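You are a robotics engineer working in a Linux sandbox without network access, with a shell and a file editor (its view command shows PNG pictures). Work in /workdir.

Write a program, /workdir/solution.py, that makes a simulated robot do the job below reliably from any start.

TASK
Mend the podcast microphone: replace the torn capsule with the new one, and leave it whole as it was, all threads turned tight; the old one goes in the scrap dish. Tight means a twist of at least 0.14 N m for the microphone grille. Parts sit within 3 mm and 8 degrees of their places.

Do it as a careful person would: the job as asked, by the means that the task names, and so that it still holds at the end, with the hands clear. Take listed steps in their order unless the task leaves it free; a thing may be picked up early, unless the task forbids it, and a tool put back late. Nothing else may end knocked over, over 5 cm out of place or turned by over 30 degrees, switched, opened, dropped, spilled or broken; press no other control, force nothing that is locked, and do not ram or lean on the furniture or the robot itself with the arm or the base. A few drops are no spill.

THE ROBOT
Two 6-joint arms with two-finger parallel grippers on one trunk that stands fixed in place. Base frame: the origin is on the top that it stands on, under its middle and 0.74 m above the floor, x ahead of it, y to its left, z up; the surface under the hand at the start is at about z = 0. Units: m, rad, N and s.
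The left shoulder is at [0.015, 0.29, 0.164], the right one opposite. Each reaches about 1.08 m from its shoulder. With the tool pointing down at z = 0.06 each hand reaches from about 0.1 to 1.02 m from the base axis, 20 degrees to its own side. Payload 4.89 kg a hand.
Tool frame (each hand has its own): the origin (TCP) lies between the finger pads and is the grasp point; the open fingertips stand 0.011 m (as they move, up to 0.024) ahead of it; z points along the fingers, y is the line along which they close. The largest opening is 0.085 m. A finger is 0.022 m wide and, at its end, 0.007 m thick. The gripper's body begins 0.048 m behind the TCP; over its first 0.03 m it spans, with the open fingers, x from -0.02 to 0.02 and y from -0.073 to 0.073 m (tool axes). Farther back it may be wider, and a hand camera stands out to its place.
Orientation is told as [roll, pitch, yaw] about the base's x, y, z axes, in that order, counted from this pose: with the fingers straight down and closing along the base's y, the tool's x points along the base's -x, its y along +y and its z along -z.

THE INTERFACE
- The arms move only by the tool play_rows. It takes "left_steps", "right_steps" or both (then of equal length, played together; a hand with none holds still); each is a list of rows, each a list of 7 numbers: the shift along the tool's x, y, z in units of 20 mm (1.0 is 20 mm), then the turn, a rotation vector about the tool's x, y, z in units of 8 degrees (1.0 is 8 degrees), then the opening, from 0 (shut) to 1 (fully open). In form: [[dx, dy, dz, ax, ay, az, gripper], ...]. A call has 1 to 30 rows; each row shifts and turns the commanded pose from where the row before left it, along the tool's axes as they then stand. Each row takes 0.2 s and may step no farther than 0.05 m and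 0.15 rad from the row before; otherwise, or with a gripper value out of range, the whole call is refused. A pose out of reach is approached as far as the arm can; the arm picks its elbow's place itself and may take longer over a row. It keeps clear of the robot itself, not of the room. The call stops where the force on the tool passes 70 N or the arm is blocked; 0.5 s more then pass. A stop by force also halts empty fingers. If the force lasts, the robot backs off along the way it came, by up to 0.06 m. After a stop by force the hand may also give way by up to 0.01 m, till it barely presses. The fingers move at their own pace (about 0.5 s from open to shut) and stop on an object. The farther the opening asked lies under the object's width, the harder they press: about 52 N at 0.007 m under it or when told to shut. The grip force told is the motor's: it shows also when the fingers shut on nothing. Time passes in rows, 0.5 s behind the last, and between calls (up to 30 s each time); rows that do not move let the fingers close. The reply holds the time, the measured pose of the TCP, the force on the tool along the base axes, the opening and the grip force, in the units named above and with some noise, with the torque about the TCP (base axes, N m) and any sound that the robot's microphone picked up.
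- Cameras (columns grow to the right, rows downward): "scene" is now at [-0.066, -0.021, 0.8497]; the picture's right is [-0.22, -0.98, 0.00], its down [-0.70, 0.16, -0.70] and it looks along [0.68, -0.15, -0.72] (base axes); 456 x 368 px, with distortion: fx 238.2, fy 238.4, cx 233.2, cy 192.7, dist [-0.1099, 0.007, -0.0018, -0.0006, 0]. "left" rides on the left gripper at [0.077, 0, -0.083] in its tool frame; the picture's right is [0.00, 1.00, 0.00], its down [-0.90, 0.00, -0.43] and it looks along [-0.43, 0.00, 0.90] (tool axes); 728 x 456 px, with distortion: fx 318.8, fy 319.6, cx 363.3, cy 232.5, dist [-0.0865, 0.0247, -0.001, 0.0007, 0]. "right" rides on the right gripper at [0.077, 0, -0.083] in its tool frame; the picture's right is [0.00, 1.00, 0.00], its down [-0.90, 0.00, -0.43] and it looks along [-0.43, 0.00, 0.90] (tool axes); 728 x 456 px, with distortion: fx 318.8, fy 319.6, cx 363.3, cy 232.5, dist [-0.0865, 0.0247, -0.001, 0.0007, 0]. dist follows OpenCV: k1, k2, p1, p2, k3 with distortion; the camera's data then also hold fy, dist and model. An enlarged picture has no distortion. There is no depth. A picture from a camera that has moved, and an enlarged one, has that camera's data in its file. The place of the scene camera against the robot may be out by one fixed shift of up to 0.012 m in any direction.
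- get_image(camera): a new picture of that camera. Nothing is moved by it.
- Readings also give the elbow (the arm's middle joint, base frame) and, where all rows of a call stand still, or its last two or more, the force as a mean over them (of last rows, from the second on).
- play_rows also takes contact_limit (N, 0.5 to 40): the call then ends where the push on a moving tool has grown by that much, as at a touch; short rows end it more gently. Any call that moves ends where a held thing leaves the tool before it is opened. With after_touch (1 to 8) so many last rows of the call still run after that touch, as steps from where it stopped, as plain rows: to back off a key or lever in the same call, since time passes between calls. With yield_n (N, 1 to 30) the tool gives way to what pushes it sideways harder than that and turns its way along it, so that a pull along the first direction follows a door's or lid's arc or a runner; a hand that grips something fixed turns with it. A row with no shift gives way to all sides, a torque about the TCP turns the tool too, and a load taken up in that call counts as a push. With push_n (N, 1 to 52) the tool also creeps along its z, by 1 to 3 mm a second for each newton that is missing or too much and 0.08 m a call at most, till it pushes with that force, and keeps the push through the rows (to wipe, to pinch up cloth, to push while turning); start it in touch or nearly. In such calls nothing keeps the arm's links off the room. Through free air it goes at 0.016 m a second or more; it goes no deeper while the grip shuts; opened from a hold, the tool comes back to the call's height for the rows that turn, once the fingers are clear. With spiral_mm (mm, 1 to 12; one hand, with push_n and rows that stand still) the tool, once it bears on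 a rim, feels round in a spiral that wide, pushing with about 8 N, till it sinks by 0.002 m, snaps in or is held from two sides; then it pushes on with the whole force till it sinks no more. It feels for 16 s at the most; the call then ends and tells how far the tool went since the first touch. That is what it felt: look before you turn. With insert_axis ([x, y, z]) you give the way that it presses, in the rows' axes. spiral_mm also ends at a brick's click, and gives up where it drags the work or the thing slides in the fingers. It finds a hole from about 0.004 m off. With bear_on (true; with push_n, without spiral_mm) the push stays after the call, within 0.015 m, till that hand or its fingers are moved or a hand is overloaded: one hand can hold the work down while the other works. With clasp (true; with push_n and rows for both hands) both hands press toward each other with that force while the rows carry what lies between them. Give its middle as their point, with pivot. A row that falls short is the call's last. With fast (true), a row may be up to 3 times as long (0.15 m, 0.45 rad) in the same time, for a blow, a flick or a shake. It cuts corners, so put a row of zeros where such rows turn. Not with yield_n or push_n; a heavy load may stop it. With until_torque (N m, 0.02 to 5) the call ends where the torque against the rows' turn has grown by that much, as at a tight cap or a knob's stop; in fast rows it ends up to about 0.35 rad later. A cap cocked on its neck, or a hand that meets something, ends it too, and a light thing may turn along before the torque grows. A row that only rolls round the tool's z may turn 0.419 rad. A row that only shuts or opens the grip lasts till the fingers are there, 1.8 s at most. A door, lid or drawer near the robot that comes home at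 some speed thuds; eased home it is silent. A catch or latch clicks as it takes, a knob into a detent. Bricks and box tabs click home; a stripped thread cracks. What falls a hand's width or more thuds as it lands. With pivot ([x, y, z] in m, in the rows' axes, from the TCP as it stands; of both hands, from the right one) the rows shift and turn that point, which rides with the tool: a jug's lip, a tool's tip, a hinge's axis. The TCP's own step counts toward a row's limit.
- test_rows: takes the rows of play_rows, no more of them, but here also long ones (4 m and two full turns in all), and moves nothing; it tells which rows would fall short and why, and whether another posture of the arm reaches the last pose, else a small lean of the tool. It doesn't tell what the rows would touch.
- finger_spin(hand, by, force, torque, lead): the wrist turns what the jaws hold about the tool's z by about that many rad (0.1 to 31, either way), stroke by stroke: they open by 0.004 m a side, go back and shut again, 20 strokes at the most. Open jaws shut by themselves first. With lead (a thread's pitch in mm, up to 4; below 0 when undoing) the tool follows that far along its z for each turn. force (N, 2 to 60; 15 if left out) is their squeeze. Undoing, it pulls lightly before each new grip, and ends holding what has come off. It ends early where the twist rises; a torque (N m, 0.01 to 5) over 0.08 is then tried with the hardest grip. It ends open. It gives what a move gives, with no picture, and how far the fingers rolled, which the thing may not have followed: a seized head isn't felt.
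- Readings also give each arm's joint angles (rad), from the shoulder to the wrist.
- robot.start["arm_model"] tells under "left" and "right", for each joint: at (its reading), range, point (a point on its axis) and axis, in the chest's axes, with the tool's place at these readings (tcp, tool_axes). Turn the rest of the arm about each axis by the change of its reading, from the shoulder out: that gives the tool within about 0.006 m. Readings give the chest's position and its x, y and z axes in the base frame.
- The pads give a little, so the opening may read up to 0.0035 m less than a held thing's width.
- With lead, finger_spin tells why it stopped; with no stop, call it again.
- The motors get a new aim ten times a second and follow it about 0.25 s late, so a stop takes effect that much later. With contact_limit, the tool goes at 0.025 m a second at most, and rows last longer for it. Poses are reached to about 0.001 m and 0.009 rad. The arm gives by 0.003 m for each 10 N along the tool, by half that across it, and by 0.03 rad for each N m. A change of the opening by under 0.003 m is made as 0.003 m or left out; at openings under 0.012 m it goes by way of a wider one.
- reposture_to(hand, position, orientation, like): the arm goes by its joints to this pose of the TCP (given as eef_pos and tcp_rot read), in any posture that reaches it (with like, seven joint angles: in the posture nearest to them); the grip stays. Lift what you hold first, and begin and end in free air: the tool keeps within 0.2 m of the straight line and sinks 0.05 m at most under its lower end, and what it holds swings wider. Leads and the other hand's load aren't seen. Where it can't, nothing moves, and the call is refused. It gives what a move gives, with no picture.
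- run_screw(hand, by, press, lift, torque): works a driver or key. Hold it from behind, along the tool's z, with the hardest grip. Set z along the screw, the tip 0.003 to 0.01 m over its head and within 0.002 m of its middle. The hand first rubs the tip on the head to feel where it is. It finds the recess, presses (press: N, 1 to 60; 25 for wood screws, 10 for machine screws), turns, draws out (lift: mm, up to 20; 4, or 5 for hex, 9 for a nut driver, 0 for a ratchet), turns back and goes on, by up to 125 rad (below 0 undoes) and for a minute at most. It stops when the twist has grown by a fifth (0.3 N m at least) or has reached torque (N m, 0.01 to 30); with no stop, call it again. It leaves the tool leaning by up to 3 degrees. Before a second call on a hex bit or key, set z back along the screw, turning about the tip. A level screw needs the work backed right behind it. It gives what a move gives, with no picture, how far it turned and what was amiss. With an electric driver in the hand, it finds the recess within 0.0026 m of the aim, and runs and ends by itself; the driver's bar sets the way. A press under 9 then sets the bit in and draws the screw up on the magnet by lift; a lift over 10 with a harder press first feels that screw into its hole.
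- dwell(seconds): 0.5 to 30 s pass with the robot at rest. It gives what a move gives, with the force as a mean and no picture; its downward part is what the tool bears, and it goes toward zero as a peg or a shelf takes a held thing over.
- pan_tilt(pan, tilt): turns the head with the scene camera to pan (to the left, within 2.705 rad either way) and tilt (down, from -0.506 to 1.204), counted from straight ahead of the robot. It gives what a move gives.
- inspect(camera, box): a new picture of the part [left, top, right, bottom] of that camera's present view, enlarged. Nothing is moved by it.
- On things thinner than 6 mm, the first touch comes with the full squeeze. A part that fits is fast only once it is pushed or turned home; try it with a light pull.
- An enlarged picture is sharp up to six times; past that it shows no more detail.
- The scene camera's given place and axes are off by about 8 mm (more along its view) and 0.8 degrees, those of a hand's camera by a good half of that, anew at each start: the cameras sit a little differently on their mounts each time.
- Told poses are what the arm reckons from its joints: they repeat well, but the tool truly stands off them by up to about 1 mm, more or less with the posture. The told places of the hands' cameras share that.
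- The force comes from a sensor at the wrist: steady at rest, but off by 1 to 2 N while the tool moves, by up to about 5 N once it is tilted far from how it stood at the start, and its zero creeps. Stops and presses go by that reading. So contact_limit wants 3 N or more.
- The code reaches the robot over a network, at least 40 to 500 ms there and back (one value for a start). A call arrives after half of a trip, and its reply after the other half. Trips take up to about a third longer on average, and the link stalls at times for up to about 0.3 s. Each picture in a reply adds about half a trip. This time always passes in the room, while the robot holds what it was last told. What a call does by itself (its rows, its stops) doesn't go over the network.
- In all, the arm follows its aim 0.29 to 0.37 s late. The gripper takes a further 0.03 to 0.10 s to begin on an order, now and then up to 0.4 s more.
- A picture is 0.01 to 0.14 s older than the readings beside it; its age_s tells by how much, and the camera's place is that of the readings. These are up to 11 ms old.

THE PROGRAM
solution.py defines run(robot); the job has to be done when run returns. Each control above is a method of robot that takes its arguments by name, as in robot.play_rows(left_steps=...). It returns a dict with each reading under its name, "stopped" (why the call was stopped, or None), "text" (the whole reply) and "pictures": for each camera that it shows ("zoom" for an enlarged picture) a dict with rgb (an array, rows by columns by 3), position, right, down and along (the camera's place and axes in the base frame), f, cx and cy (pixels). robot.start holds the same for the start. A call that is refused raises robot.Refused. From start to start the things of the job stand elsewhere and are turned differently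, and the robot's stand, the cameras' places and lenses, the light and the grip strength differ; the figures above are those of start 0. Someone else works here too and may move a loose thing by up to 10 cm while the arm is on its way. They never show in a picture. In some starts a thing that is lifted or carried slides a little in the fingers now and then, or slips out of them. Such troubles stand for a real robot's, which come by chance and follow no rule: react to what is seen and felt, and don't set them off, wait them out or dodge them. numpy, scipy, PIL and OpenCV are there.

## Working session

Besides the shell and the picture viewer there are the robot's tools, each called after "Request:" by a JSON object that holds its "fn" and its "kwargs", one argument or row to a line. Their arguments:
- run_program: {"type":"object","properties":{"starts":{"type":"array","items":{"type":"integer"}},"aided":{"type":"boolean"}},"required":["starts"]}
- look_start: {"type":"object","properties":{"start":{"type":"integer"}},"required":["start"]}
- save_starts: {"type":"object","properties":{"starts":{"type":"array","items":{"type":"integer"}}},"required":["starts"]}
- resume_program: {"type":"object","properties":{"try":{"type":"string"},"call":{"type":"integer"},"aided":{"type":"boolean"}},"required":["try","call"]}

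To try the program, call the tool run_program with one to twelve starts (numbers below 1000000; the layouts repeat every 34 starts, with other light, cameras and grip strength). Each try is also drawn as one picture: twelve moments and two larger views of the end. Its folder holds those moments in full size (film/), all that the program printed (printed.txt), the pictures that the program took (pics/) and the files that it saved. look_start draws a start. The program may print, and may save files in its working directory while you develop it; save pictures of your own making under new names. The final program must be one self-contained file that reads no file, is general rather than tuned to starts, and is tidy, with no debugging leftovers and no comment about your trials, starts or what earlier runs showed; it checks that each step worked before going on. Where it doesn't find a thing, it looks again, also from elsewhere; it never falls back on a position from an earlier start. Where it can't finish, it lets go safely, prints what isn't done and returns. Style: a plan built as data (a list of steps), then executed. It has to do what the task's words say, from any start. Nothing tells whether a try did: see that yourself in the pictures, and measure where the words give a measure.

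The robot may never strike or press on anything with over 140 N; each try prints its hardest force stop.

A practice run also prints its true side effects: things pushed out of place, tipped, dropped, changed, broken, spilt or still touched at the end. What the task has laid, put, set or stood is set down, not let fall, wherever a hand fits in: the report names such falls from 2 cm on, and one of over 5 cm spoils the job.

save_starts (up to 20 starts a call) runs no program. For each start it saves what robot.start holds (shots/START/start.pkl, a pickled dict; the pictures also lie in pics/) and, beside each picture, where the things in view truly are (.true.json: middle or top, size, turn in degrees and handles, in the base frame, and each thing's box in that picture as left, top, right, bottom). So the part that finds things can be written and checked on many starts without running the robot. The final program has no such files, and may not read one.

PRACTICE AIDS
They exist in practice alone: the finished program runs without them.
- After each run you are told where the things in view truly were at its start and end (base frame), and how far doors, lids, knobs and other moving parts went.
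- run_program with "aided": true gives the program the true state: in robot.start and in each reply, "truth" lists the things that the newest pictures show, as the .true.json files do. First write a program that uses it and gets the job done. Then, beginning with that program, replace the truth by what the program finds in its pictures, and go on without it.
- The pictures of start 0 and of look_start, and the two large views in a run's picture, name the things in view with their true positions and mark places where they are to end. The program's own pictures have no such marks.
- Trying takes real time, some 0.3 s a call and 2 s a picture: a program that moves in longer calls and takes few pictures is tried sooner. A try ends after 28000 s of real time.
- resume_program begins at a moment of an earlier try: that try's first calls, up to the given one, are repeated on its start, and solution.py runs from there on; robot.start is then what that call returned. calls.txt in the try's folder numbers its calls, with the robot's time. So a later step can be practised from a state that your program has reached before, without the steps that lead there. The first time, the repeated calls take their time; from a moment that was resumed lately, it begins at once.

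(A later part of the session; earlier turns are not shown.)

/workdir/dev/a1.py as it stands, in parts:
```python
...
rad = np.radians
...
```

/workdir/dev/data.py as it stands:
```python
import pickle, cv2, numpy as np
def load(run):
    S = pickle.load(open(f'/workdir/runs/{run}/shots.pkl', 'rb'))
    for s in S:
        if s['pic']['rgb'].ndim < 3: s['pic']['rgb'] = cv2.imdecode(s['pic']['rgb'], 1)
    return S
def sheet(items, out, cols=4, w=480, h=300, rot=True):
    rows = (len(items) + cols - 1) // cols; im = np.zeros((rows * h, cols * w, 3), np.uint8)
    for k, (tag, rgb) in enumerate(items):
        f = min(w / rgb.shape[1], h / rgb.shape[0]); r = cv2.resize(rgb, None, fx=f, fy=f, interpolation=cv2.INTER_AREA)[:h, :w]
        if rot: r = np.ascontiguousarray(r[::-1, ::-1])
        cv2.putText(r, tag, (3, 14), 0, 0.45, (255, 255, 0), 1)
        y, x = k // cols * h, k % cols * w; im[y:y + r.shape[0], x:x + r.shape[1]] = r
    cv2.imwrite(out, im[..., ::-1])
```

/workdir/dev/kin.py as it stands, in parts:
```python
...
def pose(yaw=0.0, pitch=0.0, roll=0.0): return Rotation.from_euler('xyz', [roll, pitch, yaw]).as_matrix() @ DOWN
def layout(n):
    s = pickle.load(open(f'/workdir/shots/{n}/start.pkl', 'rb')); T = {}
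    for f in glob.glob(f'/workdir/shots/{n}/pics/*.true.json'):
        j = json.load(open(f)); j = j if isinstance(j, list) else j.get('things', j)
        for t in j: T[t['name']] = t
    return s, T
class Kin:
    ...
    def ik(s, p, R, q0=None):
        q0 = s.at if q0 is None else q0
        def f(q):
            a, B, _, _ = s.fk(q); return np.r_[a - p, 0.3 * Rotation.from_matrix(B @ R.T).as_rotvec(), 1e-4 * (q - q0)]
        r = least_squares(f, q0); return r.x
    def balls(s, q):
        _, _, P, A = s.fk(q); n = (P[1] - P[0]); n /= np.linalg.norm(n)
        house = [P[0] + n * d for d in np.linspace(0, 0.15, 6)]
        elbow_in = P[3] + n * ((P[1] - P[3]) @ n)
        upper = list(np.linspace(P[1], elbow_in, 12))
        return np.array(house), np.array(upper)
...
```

View /tmp/a.png

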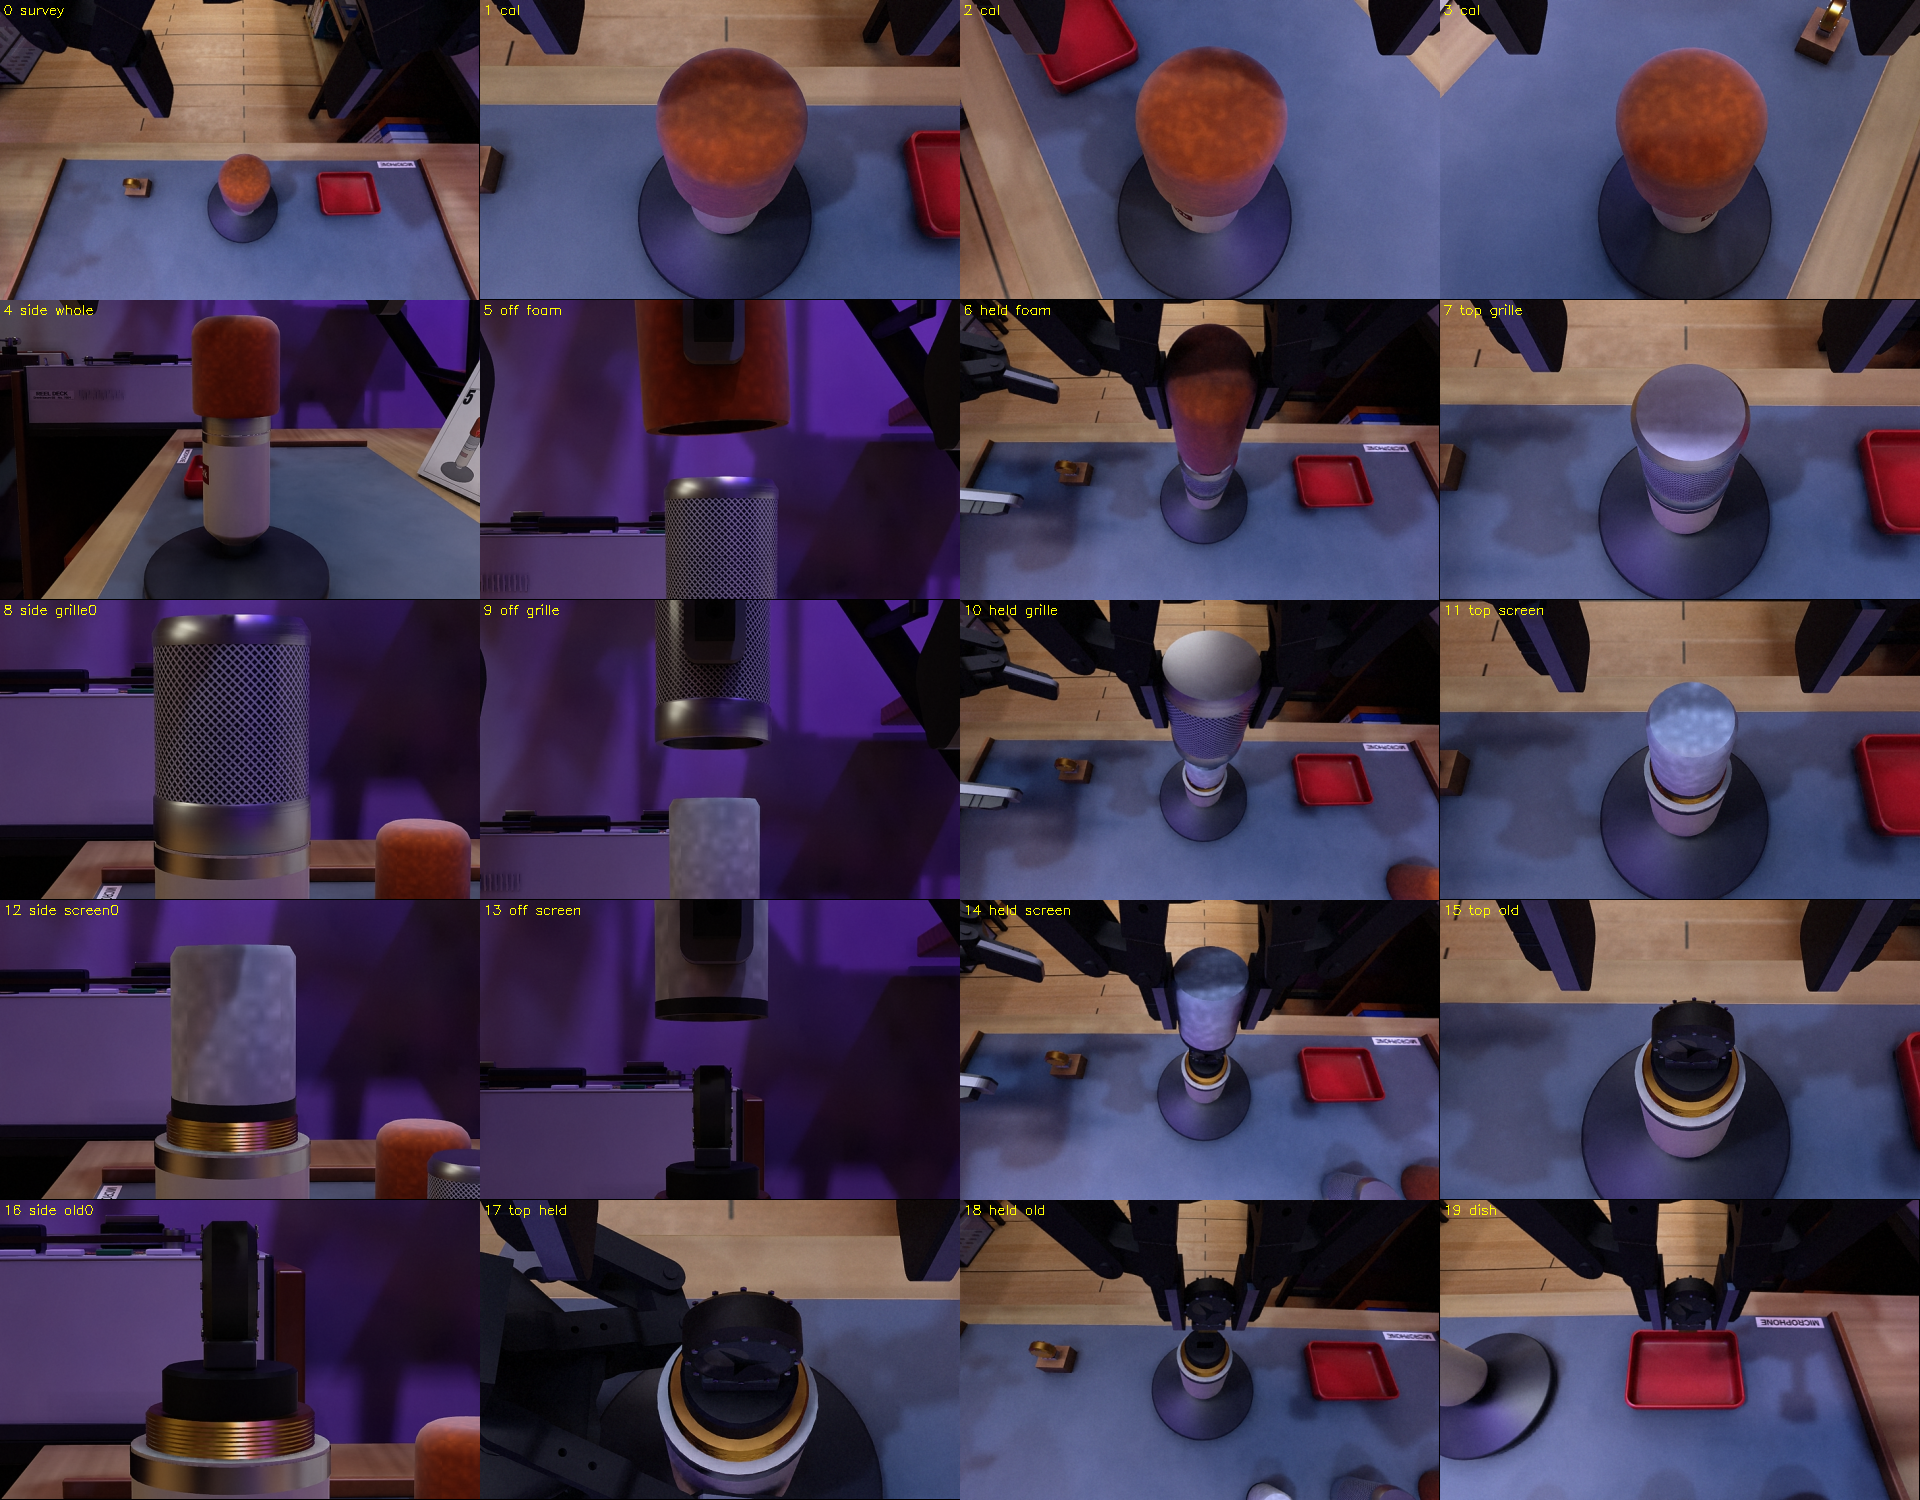

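View /tmp/b.png

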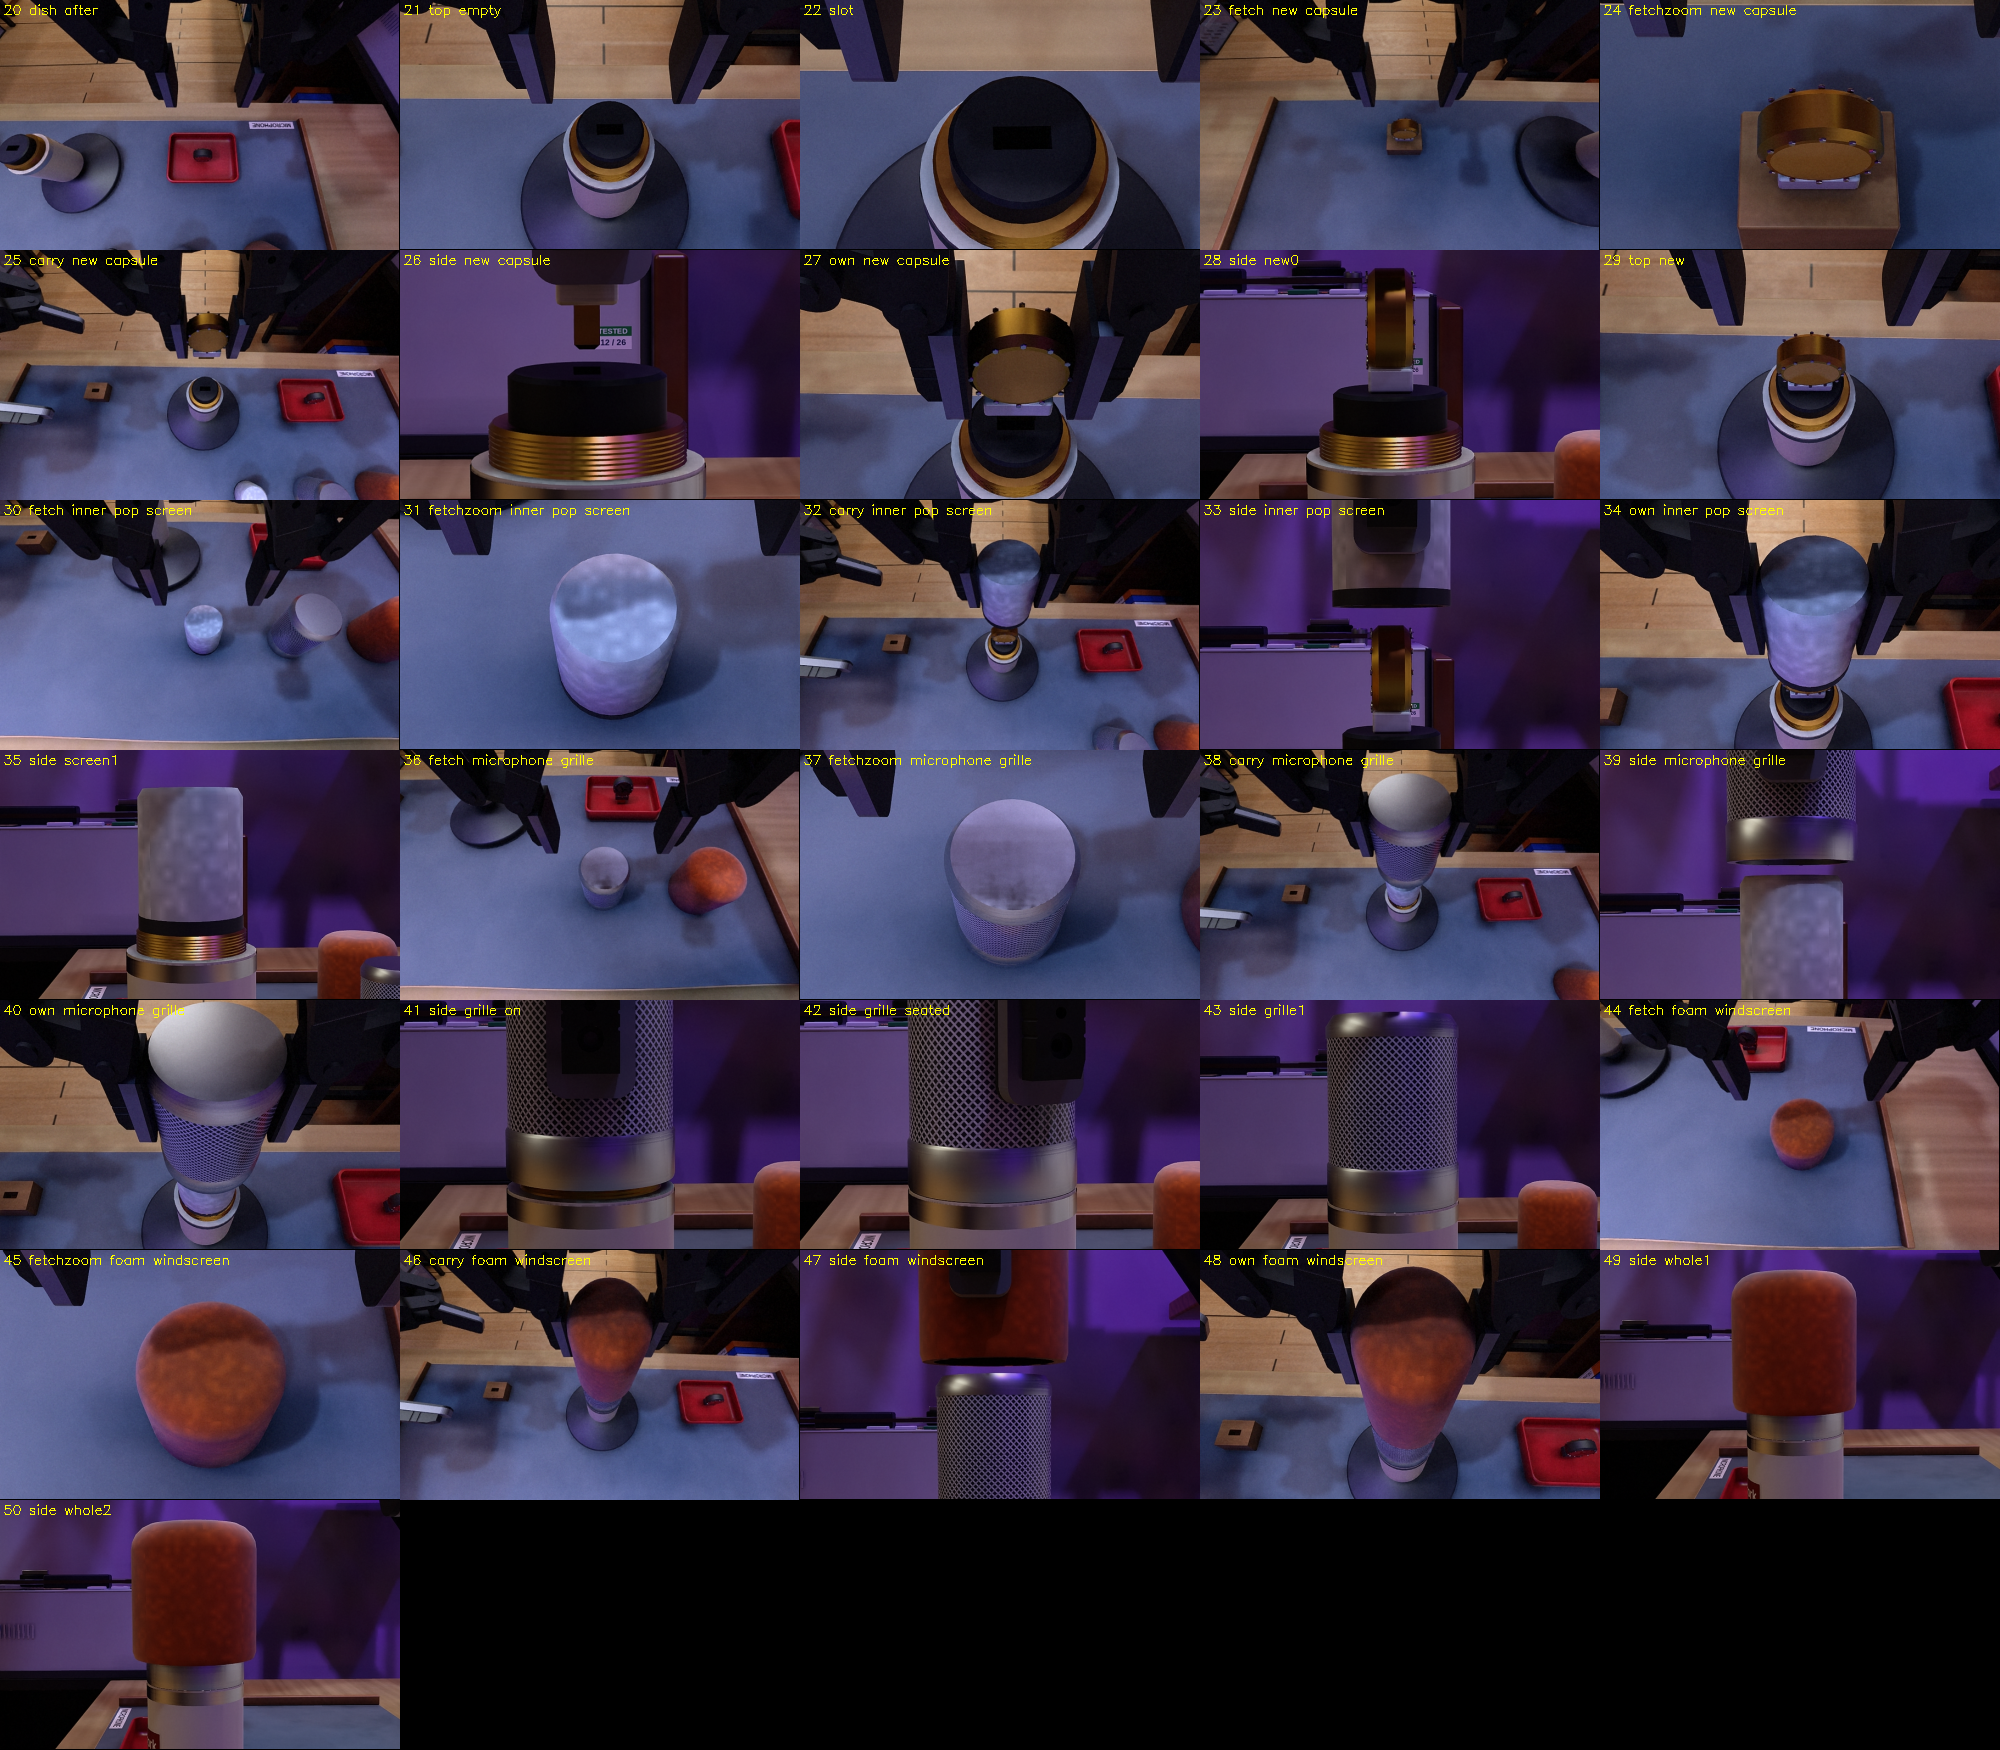

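```bash
cd /workdir; cat > /tmp/k.py <<'EOF'
import sys; sys.path.insert(0,'/workdir/dev')
from kin import *
np.set_printoptions(precision=3,suppress=True,linewidth=200)
s,T=layout(7); kr,kl=Kin(s,'right'),Kin(s,'left'); rad=np.radians
env=dict(centre=[0.21,-0.09,0.133],size=[0.7,0.26,0.265],yaw=90)
for P in ([0.62,0.235,0.06],[0.62,0.185,0.06],[0.57,0.135,0.06],[0.62,0.30,0.06]):
  for pitch,roll in ((0,0),(-15,0),(-20,0),(-25,0),(-30,0),(-40,0)):
    R=pose(0,rad(pitch),rad(roll)); q=kr.ik(np.array(P),R); h,u=kr.balls(q)
    # height of the upper arm's underside where it crosses x=0.17,0.22
    d=(u[-1]-u[0]); el=np.arcsin(d[2]/np.linalg.norm(d))
    zs=[(u[0]+d*(x-u[0][0])/d[0])[[1,2]]-[0,0.06/np.cos(el)] for x in (0.17,0.22,0.27)]
    print(P,pitch,'toolz',R[:,2],'pan',round(q[0],2),'elev',round(np.degrees(el)),*zs)
print('left')
for M in ([0.59,0.035,0],[0.54,-0.065,0],[0.59,-0.115,0]):
  M=np.array(M)
  for name,R,p in (('obs60',pose(rad(-90),rad(-60)),None),('hold',pose(rad(-90),rad(-65)),M+[0,0,0.085]),('hold back',pose(rad(-90),rad(-65)),M+[0,0.063,0.115]),('standby',pose(rad(-90),rad(-60)),M+[-0.1,0.36,0.3]),('sb2',pose(rad(-90),rad(-30)),np.array([0.42,0.3,0.42])),('sb3',pose(rad(-90),rad(-60)),np.array([0.45,0.2,0.5]))):
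    if p is None: p=M+[0,0.25,0.17]-R@[0.077,0,-0.083]
    q=kl.ik(p,R); print(M,name,p,q)
print('right dish')
for p,R in (([0.61,-0.315,0.052],pose()),([0.61,-0.315,0.052],pose(rad(90))),([0.61,-0.325,0.052],pose(rad(90),rad(10))),([0.61,-0.325,0.052],pose(rad(90),rad(-10))),([0.47,-0.215,0.05],pose()),([0.42,-0.165,0.05],pose())):
    print(p,R[:,2],kr.ik(np.array(p),R))
EOF
python3 /tmp/k.py
```

```text
[0.62, 0.235, 0.06] 0 toolz [ 0.  0. -1.] pan 0.71 elev 30 [-0.144  0.248] [-0.102  0.287] [-0.059  0.325]
[0.62, 0.235, 0.06] -15 toolz [ 0.259  0.    -0.966] pan 0.76 elev 36 [-0.126  0.292] [-0.079  0.341] [-0.031  0.39 ]
[0.62, 0.235, 0.06] -20 toolz [ 0.342  0.    -0.94 ] pan 0.78 elev 36 [-0.119  0.303] [-0.07   0.354] [-0.021  0.406]
[0.62, 0.235, 0.06] -25 toolz [ 0.423  0.    -0.906] pan 0.79 elev 37 [-0.112  0.312] [-0.061  0.365] [-0.011  0.419]
[0.62, 0.235, 0.06] -30 toolz [ 0.5    0.    -0.866] pan 0.81 elev 37 [-0.105  0.318] [-0.052  0.373] [0.    0.427]
[0.62, 0.235, 0.06] -40 toolz [ 0.643  0.    -0.766] pan 0.84 elev 36 [-0.089  0.322] [-0.033  0.376] [0.023 0.431]
[0.62, 0.185, 0.06] 0 toolz [ 0.  0. -1.] pan 0.66 elev 37 [-0.16   0.275] [-0.121  0.322] [-0.082  0.37 ]
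[0.62, 0.185, 0.06] -15 toolz [ 0.259  0.    -0.966] pan 0.71 elev 41 [-0.143  0.315] [-0.1    0.372] [-0.057  0.43 ]
[0.62, 0.185, 0.06] -20 toolz [ 0.342  0.    -0.94 ] pan 0.73 elev 42 [-0.137  0.325] [-0.092  0.385] [-0.048  0.444]
[0.62, 0.185, 0.06] -25 toolz [ 0.423  0.    -0.906] pan 0.75 elev 42 [-0.131  0.333] [-0.084  0.394] [-0.038  0.455]
[0.62, 0.185, 0.06] -30 toolz [ 0.5    0.    -0.866] pan 0.76 elev 42 [-0.124  0.338] [-0.076  0.4  ] [-0.028  0.462]
[0.62, 0.185, 0.06] -40 toolz [ 0.643  0.    -0.766] pan 0.8 elev 41 [-0.11  0.34] [-0.059  0.401] [-0.008  0.462]
[0.57, 0.135, 0.06] 0 toolz [ 0.  0. -1.] pan 0.65 elev 47 [-0.163  0.336] [-0.125  0.404] [-0.088  0.471]
[0.57, 0.135, 0.06] -15 toolz [ 0.259  0.    -0.966] pan 0.7 elev 50 [-0.146  0.38 ] [-0.103  0.458] [-0.061  0.535]
[0.57, 0.135, 0.06] -20 toolz [ 0.342  0.    -0.94 ] pan 0.72 elev 50 [-0.139  0.391] [-0.095  0.471] [-0.051  0.55 ]
[0.57, 0.135, 0.06] -25 toolz [ 0.423  0.    -0.906] pan 0.74 elev 50 [-0.132  0.399] [-0.086  0.48 ] [-0.041  0.561]
[0.57, 0.135, 0.06] -30 toolz [ 0.5    0.    -0.866] pan 0.76 elev 50 [-0.125  0.404] [-0.077  0.485] [-0.03   0.566]
[0.57, 0.135, 0.06] -40 toolz [ 0.643  0.    -0.766] pan 0.8 elev 48 [-0.11   0.402] [-0.058  0.48 ] [-0.007  0.558]
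[0.62, 0.3, 0.06] 0 toolz [ 0.  0. -1.] pan 0.76 elev 14 [-0.124  0.175] [-0.076  0.193] [-0.029  0.211]
[0.62, 0.3, 0.06] -15 toolz [ 0.259  0.    -0.966] pan 0.81 elev 26 [-0.103  0.247] [-0.05   0.283] [0.002 0.318]
[0.62, 0.3, 0.06] -20 toolz [ 0.342  0.    -0.94 ] pan 0.83 elev 28 [-0.095  0.261] [-0.041  0.299] [0.014 0.338]
[0.62, 0.3, 0.06] -25 toolz [ 0.423  0.    -0.906] pan 0.85 elev 29 [-0.087  0.271] [-0.031  0.313] [0.026 0.354]
[0.62, 0.3, 0.06] -30 toolz [ 0.5    0.    -0.866] pan 0.86 elev 29 [-0.079  0.28 ] [-0.02   0.322] [0.038 0.365]
[0.62, 0.3, 0.06] -40 toolz [ 0.643  0.    -0.766] pan 0.9 elev 29 [-0.062  0.287] [0.001 0.33 ] [0.063 0.374]
left
[0.59  0.035 0.   ] obs60 [0.59  0.175 0.195] [-0.188  0.241  0.     1.957  1.885  0.553 -1.933]
[0.59  0.035 0.   ] hold [0.59  0.035 0.085] [ 0.059  0.606  0.     2.007  2.74   0.44  -1.431]
[0.59  0.035 0.   ] hold back [0.59  0.098 0.115] [-0.06   0.463  0.     2.039  2.375  0.44  -1.711]
[0.59  0.035 0.   ] standby [0.49  0.395 0.3  ] [-0.696  0.002  0.     1.81   0.974  0.844 -2.602]
[0.59  0.035 0.   ] sb2 [0.42 0.3  0.42] [-0.384 -0.35   0.     1.696  1.133  1.089 -2.007]
[0.59  0.035 0.   ] sb3 [0.45 0.2  0.5 ] [-0.324 -0.242  0.     1.575  0.828  0.608 -2.162]
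[ 0.54  -0.065  0.   ] obs60 [0.54  0.075 0.195] [ 0.004  0.215  0.     2.094  2.315  0.524 -1.563]
[ 0.54  -0.065  0.   ] hold [ 0.54  -0.065  0.085] [ 0.259  0.693  0.     1.992  3.187  0.503 -1.011]
[ 0.54  -0.065  0.   ] hold back [ 0.54  -0.002  0.115] [ 0.139  0.532  0.     2.097  2.919  0.457 -1.25 ]
[ 0.54  -0.065  0.   ] standby [0.44  0.295 0.3  ] [-0.57  -0.211  0.     2.014  1.051  0.754 -2.479]
[ 0.54  -0.065  0.   ] sb2 [0.42 0.3  0.42] [-0.384 -0.35   0.     1.696  1.133  1.089 -2.007]
[ 0.54  -0.065  0.   ] sb3 [0.45 0.2  0.5 ] [-0.324 -0.242  0.     1.575  0.828  0.608 -2.162]
[ 0.59  -0.115  0.   ] obs60 [0.59  0.025 0.195] [ 0.096  0.37   0.     1.927  2.462  0.532 -1.38 ]
[ 0.59  -0.115  0.   ] hold [ 0.59  -0.115  0.085] [ 0.318  0.801  0.     1.763  3.155  0.534 -0.909]
[ 0.59  -0.115  0.   ] hold back [ 0.59  -0.052  0.115] [ 0.215  0.659  0.     1.885  2.973  0.483 -1.095]
[ 0.59  -0.115  0.   ] standby [0.49  0.245 0.3  ] [-0.396 -0.117  0.     1.971  1.265  0.645 -2.267]
[ 0.59  -0.115  0.   ] sb2 [0.42 0.3  0.42] [-0.384 -0.35   0.     1.696  1.133  1.089 -2.007]
[ 0.59  -0.115  0.   ] sb3 [0.45 0.2  0.5 ] [-0.324 -0.242  0.     1.575  0.828  0.608 -2.162]
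right dish
[0.61, -0.315, 0.052] [ 0.  0. -1.] [-0.053  0.374  0.     1.941  2.315  1.571 -0.053]
[0.61, -0.315, 0.052] [ 0.  0. -1.] [-0.053  0.374  0.     1.941  2.315  1.571 -1.624]
[0.61, -0.325, 0.052] [-0.    -0.174 -0.985] [ 0.006  0.393 -0.     1.924  2.316  1.745 -1.565]
[0.61, -0.325, 0.052] [ 0.     0.174 -0.985] [-0.149  0.362 -0.     1.964  2.299  1.398 -1.722]
[0.47, -0.215, 0.05] [ 0.  0. -1.] [0.167 0.177 0.    2.228 2.405 1.571 0.167]
[0.42, -0.165, 0.05] [ 0.  0. -1.] [ 0.308  0.141 -0.     2.274  2.414  1.571  0.308]
```

```bash
cd /workdir; cat > /tmp/k.py <<'EOF'
import sys; sys.path.insert(0,'/workdir/dev')
from kin import *
from data import *
items=[]
for n in (24,14,17,6):
    s,T=layout(n); l=T['microphone leaflet']
    for cam in ('scene','left','right'):
        p=s['pictures'][cam]; im=cv2.resize(p['rgb'],None,fx=2,fy=2,interpolation=cv2.INTER_CUBIC)
        A=np.array([p['right'],p['down'],p['along']]); K=np.array([[p['f'],0,p['cx']],[0,p['fy'],p['cy']],[0,0,1]])
        Rz=Rotation.from_euler('z',np.radians(l['yaw']-90)).as_matrix()
        for dx,col in ((-0.0965,(255,0,0)),(-0.04,(255,255,0)),(0,(0,255,0)),(0.04,(0,255,255)),(0.0965,(0,0,255))):
          for z in (0.132,-0.133):
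            if z<0 and abs(dx)<0.09: continue
            P=np.array([[dx,y,z] for y in np.linspace(-0.21,0.21,15)])@Rz.T+l['centre']
            q=(P-p['position'])@A.T; q=q[(q[:,2]>0.05)&(np.abs(q[:,:2]).max(1)<1.3*q[:,2])]
            if not len(q): continue
            uv=cv2.projectPoints(q,np.zeros(3),np.zeros(3),K,np.array(p['dist']))[0][:,0]
            for u in uv: cv2.circle(im,tuple(int(x) for x in u*2),2,col,-1)
        if cam=='scene': items.append((f'{n} {cam}',im[300:,100:800]))
sheet(items,'/tmp/a.png',cols=2,w=700,h=436,rot=False)
EOF
python3 /tmp/k.py
```

```text
(no output)
```

View /tmp/a.png

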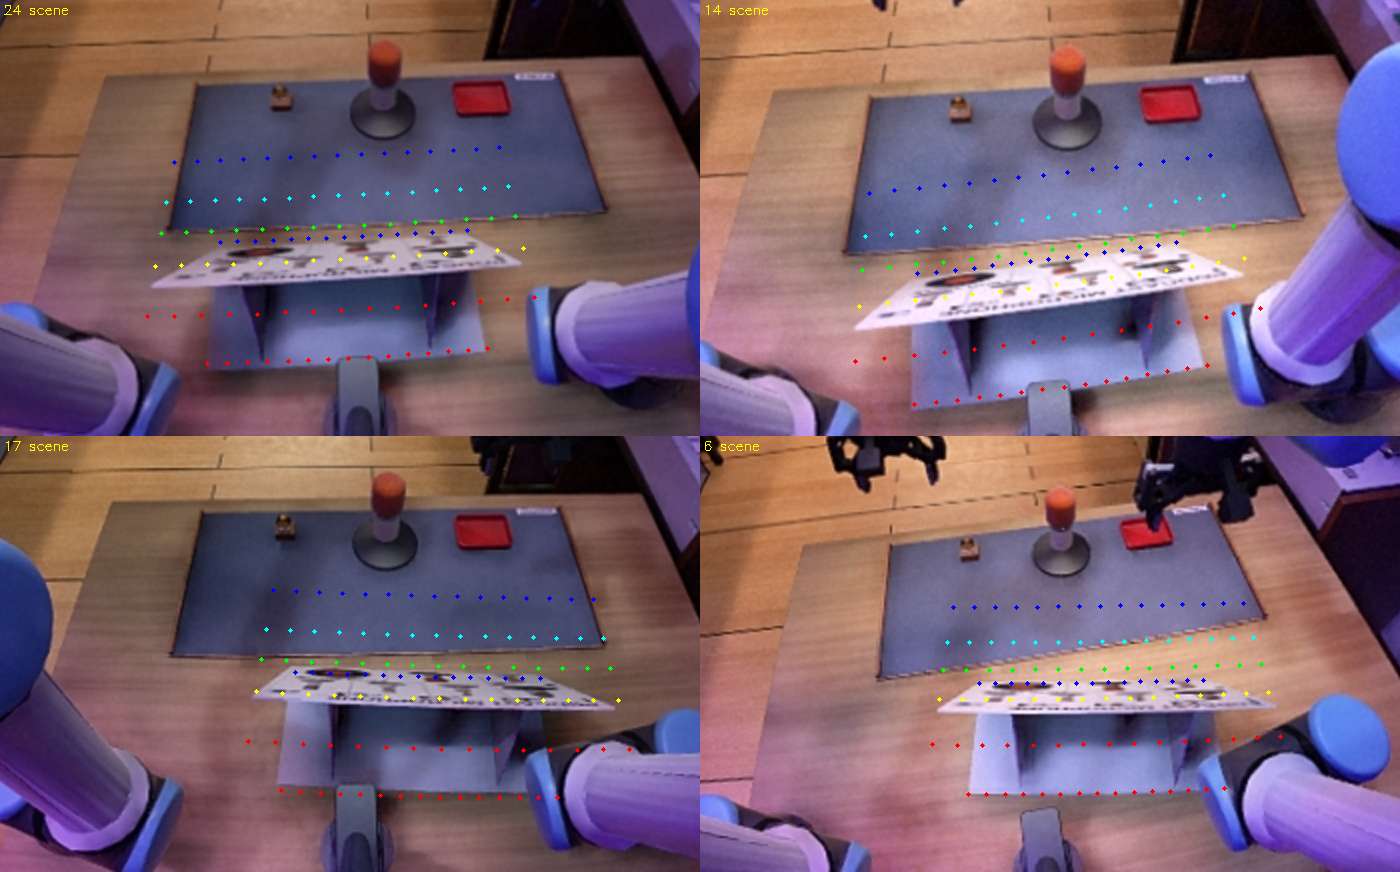

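```bash
cd /workdir; cat > /tmp/k.py <<'EOF'
import sys; sys.path.insert(0,'/workdir/dev')
from kin import *
np.set_printoptions(precision=3,suppress=True,linewidth=200); rad=np.radians
extra={3:(0.213,-0.083,89),7:(0.204,-0.089,98),20:(0.181,-0.002,93)}
def board(x,y,yaw):
    P=np.array([[0.096-0.153*t,v,0.265*t] for t in np.linspace(0,1,25) for v in np.linspace(-0.21,0.21,43)])
    return P@Rotation.from_euler('z',rad(yaw-90)).as_matrix().T+[x,y,0]
def clear(k,p,R,B):
    q=k.ik(np.array(p,float),R); h,u=k.balls(q); u=np.linspace(u[0],u[-1],40)
    return min(np.linalg.norm(b[:,None]-B,axis=2).min()-0.06 for b in (h,u))
print('n  caps0 caps20 dish dishlean | hold65 hold55 hold65/-70 hold55/-70 obs standby')
for n in range(34):
    s,T=layout(n); l=T.get('microphone leaflet')
    l=(l['centre'][0],l['centre'][1],l['yaw']) if l else extra.get(n)
    if not l: continue
    M=np.array(T['foam windscreen']['centre'])*[1,1,0]; B=board(*l); kr,kl=Kin(s,'right'),Kin(s,'left')
    RO=pose(rad(-90),rad(-60))
    r=[clear(kr,M+[0.03,0.2,0.06],pose(),B),clear(kr,M+[0.027,0.2,0.06],pose(0,rad(-20)),B),clear(kr,M+[0.02,-0.2,0.052],pose(),B),clear(kr,M+[0.02,-0.21,0.052],pose(rad(90),rad(10)),B)]
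    r+=[clear(kl,M+[0,0,0.085],pose(rad(y),rad(p)),B) for y,p in ((-90,-65),(-90,-55),(-70,-65),(-70,-55))]
    r+=[clear(kl,M+[0,0.25,0.17]-RO@[0.077,0,-0.083],RO,B),clear(kl,M+[-0.1,0.36,0.3],RO,B)]
    print(n,M[:2],l,np.array(r))
EOF
python3 /tmp/k.py
```

```text
n  caps0 caps20 dish dishlean | hold65 hold55 hold65/-70 hold55/-70 obs standby
1 [ 0.59  -0.015] (0.223, -0.093, 90.0) [-0.002  0.028  0.011  0.015  0.096  0.099  0.088  0.096  0.12   0.129]
2 [ 0.59  -0.015] (0.205, -0.073, 99.0) [-0.001  0.029  0.023  0.026  0.085  0.085  0.08   0.082  0.1    0.105]
3 [ 0.59  -0.015] (0.213, -0.083, 89) [-0.01   0.019 -0.001  0.003  0.084  0.088  0.077  0.084  0.108  0.118]
6 [ 0.59  -0.115] (0.194, -0.111, 81.0) [-0.022 -0.003 -0.055 -0.051  0.084  0.092  0.076  0.089  0.13   0.135]
7 [0.59  0.035] (0.204, -0.089, 98) [-0.025  0.012  0.022  0.025  0.107  0.105  0.103  0.103  0.114  0.127]
14 [ 0.54  -0.065] (0.175, -0.01, 93.0) [0.003 0.024 0.011 0.013 0.007 0.011 0.001 0.008 0.029 0.035]
16 [ 0.59  -0.065] (0.194, -0.138, 89.0) [-0.013  0.011 -0.025 -0.02   0.127  0.13   0.12   0.125  0.154  0.163]
17 [ 0.54  -0.065] (0.178, -0.096, 86.0) [-0.012  0.008 -0.039 -0.033  0.085  0.09   0.077  0.086  0.113  0.115]
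20 [ 0.54  -0.065] (0.181, -0.002, 93) [ 0.009  0.03   0.021  0.023 -0.001  0.005 -0.007  0.002  0.023  0.027]
23 [ 0.59  -0.065] (0.182, -0.11, 83.0) [-0.032 -0.011 -0.053 -0.048  0.096  0.1    0.088  0.095  0.125  0.132]
24 [ 0.54  -0.065] (0.182, 0.019, 91.0) [ 0.012  0.032  0.038  0.038 -0.022 -0.013 -0.028 -0.013  0.007  0.004]
26 [ 0.59  -0.015] (0.217, -0.106, 93.0) [-0.002  0.027  0.014  0.017  0.11   0.112  0.103  0.108  0.131  0.141]
27 [ 0.59  -0.115] (0.197, -0.125, 99.0) [ 0.009  0.031 -0.007 -0.002  0.119  0.12   0.111  0.115  0.146  0.144]
28 [ 0.59  -0.065] (0.192, -0.129, 98.0) [-0.004  0.02  -0.006 -0.002  0.132  0.132  0.125  0.127  0.151  0.152]
29 [ 0.59  -0.015] (0.197, -0.129, 86.0) [-0.023  0.004 -0.022 -0.018  0.126  0.128  0.119  0.124  0.148  0.16 ]
30 [ 0.59  -0.015] (0.199, -0.065, 97.0) [-0.007  0.022  0.012  0.016  0.074  0.074  0.069  0.071  0.089  0.096]
31 [ 0.59  -0.115] (0.239, -0.202, 91.0) [0.03  0.053 0.011 0.016 0.177 0.184 0.167 0.178 0.224 0.231]
32 [ 0.59  -0.015] (0.211, -0.138, 88.0) [-0.011  0.017 -0.004 -0.     0.137  0.14   0.13   0.135  0.16   0.171]
```

```bash
cd /workdir; cat >> /tmp/k.py <<'EOF'
print()
def parts(k,q,B):
    h,u=k.balls(q); u=np.linspace(u[0],u[-1],40)
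    return np.array([np.linalg.norm(b[:,None]-B,axis=2).min()-0.06 for b in (h,u)])
for n,l,P in ((6,(0.225,-0.121,87),(0.46,-0.395)),(17,(0.196,-0.103,91),(0.41,-0.345)),(7,(0.204,-0.089,98),(0.6123,0.2344)),(3,(0.213,-0.083,89),(0.46,-0.295)),(3,(0.213,-0.083,89),(0.62,0.185)),(2,(0.205,-0.073,99),(0.46,-0.295))):
    s,T=layout(n); k=Kin(s,'right')
    print(n,P,[parts(k,k.ik(np.array([*P,z]),pose()),board(*l)) for z in (0.05,0.082,0.25)])
for n in (6,16,17,23,27,29,32,24,14):
    s,T=layout(n); l=T['microphone leaflet']; k=Kin(s,'right'); B=board(l['centre'][0],l['centre'][1],l['yaw']); M=np.array(T['foam windscreen']['centre'])*[1,1,0]
    print(n,'start',k.at[:2],parts(k,k.at,B),'mic',parts(k,k.ik(M+[0,0,0.166],pose()),B),'park',parts(k,k.ik(M+[-0.12,-0.1,0.05],pose()),B),'dish',parts(k,k.ik(M+[0.02,-0.2,0.05],pose()),B))
EOF
python3 /tmp/k.py | tail -15
```

```text
6 (0.46, -0.395) [array([ 0.041, -0.003]), array([0.041, 0.004]), array([0.041, 0.024])]
17 (0.41, -0.345) [array([0.039, 0.004]), array([0.039, 0.012]), array([0.039, 0.031])]
7 (0.6123, 0.2344) [array([ 0.131, -0.022]), array([ 0.131, -0.017]), array([ 0.131, -0.035])]
3 (0.46, -0.295) [array([0.068, 0.02 ]), array([0.068, 0.028]), array([0.068, 0.048])]
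3 (0.62, 0.185) [array([ 0.12 , -0.011]), array([ 0.12 , -0.006]), array([0.12 , 0.001])]
2 (0.46, -0.295) [array([0.089, 0.046]), array([0.089, 0.054]), array([0.089, 0.073])]
6 start [ 0.19  -0.483] [0.045 0.051] mic [ 0.054 -0.005] park [ 0.044 -0.007] dish [ 0.025 -0.055]
16 start [ 0.073 -0.324] [0.059 0.052] mic [0.072 0.022] park [0.069 0.028] dish [ 0.057 -0.025]
17 start [ 0.151 -0.267] [0.046 0.032] mic [0.067 0.012] park [0.058 0.015] dish [ 0.035 -0.039]
23 start [ 0.251 -0.23 ] [0.046 0.037] mic [ 0.055 -0.007] park [ 0.048 -0.003] dish [ 0.029 -0.053]
27 start [-0.171 -0.302] [0.056 0.045] mic [0.105 0.044] park [0.099 0.046] dish [ 0.071 -0.007]
29 start [ 0.098 -0.071] [0.055 0.029] mic [0.071 0.019] park [0.069 0.029] dish [ 0.056 -0.022]
32 start [-0.022 -0.093] [0.065 0.035] mic [0.085 0.036] park [0.083 0.048] dish [ 0.073 -0.004]
24 start [-0.068 -0.221] [0.068 0.06 ] mic [0.126 0.065] park [0.112 0.073] dish [0.08  0.037]
14 start [-0.05  0.06] [0.055 0.022] mic [0.113 0.047] park [0.1   0.054] dish [0.066 0.011]
```

```bash
cd /workdir; cat > /tmp/k2.py <<'EOF'
import sys; sys.path.insert(0,'/workdir/dev')
from kin import *
np.set_printoptions(precision=3,suppress=True,linewidth=200); rad=np.radians
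extra={3:(0.213,-0.083,89),7:(0.204,-0.089,98),20:(0.181,-0.002,93)}
def board(x,y,yaw):
    P=np.array([[0.096-0.153*t,v,0.265*t] for t in np.linspace(0,1,25) for v in np.linspace(-0.21,0.21,43)])
    return P@Rotation.from_euler('z',rad(yaw-90)).as_matrix().T+[x,y,0]
def clear(k,p,R,B):
    q=k.ik(np.array(p,float),R); h,u=k.balls(q); u=np.linspace(u[0],u[-1],40)
    return min(np.linalg.norm(b[:,None]-B,axis=2).min()-r for b,r in ((h,0.06),(u,0.05)))
def get(n):
    s,T=layout(n); l=T.get('microphone leaflet'); l=(l['centre'][0],l['centre'][1],l['yaw']) if l else extra.get(n)
    return np.array(T['foam windscreen']['centre'])*[1,1,0],board(*l),Kin(s,'right'),Kin(s,'left')
def lean(a,az): return Rotation.from_rotvec(rad(a)*np.array([-np.sin(rad(az)),np.cos(rad(az)),0])).as_matrix()
if __name__=='__main__':
    L=[get(n) for n in (6,23,17,29,7)]
    print('dish: rows lean, cols azimuth of the wrist 90..180')
    for a in (0,20,30,40,50,60):
        print(a,np.array([min(clear(kr,M+[0.02,-0.2,0.05],lean(a,az)@pose(),B) for M,B,kr,kl in L) for az in (90,105,120,135,150,165,180)]))
    print('capsule')
    for a in (0,15,20,25,30,40):
        print(a,np.array([min(clear(kr,M+[0.03,0.2,0.06],lean(a,az)@pose(),B) for M,B,kr,kl in L) for az in (135,160,180,200,225)]))
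    print('mic',[round(min(clear(kr,M+[0,0,z],pose(),B) for M,B,kr,kl in L),3) for z in (0.166,0.25,0.33)], 'leaning',round(min(clear(kr,M+[0,0,0.166],pose(0,rad(-20)),B) for M,B,kr,kl in L),3))
    print('park rows dx, cols dy -0.15..0.2')
    for dx in (-0.09,-0.11,-0.13,-0.15,-0.18):
        print(dx,np.array([min(clear(kr,M+[dx,dy,0.05],pose(),B) for M,B,kr,kl in L) for dy in np.arange(-0.15,0.21,0.05)]))
    L=[get(n) for n in (24,20,14)]
    print('holder rows lean, cols azimuth 60..135')
    for a in (45,55,65,75):
        print(a,np.array([min(clear(kl,M+[0,0,0.085],pose(rad(az-180),rad(-a)),B) for M,B,kr,kl in L) for az in (60,75,90,105,120,135)]))
EOF
python3 /tmp/k2.py
```

```text
dish: rows lean, cols azimuth of the wrist 90..180
0 [-0.045 -0.045 -0.045 -0.045 -0.045 -0.045 -0.045]
20 [-0.035 -0.033 -0.032 -0.033 -0.035 -0.04  -0.044]
30 [-0.031 -0.028 -0.028 -0.03  -0.035 -0.041 -0.045]
40 [-0.03  -0.025 -0.025 -0.03  -0.038 -0.044 -0.045]
50 [-0.031 -0.026 -0.028 -0.035 -0.043 -0.048 -0.045]
60 [-0.035 -0.028 -0.034 -0.043 -0.045 -0.045 -0.046]
capsule
0 [-0.022 -0.022 -0.022 -0.022 -0.022]
15 [-0.013 -0.007 -0.005 -0.007 -0.01 ]
20 [-0.014 -0.003 -0.002 -0.003 -0.009]
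25 [-0.015  0.     0.001 -0.001 -0.009]
30 [-0.018  0.003  0.003 -0.001 -0.01 ]
40 [-0.027  0.005  0.004 -0.002 -0.014]
mic [np.float64(0.003), np.float64(0.01), np.float64(0.011)] leaning 0.02
park rows dx, cols dy -0.15..0.2
-0.09 [-0.015 -0.004  0.005  0.011  0.015  0.017  0.018  0.017]
-0.11 [-0.01   0.001  0.01   0.017  0.021  0.023  0.023  0.022]
-0.13 [-0.006  0.006  0.015  0.022  0.026  0.028  0.029  0.028]
-0.15 [-0.001  0.011  0.02   0.028  0.031  0.034  0.034  0.034]
-0.18 [0.006 0.019 0.028 0.036 0.039 0.042 0.042 0.042]
holder rows lean, cols azimuth 60..135
45 [-0.     0.005  0.008  0.011  0.017  0.024]
55 [-0.006 -0.002 -0.003 -0.003 -0.     0.008]
65 [-0.011 -0.008 -0.012 -0.017 -0.019 -0.013]
75 [-0.014 -0.011 -0.016 -0.021 -0.03  -0.035]
```

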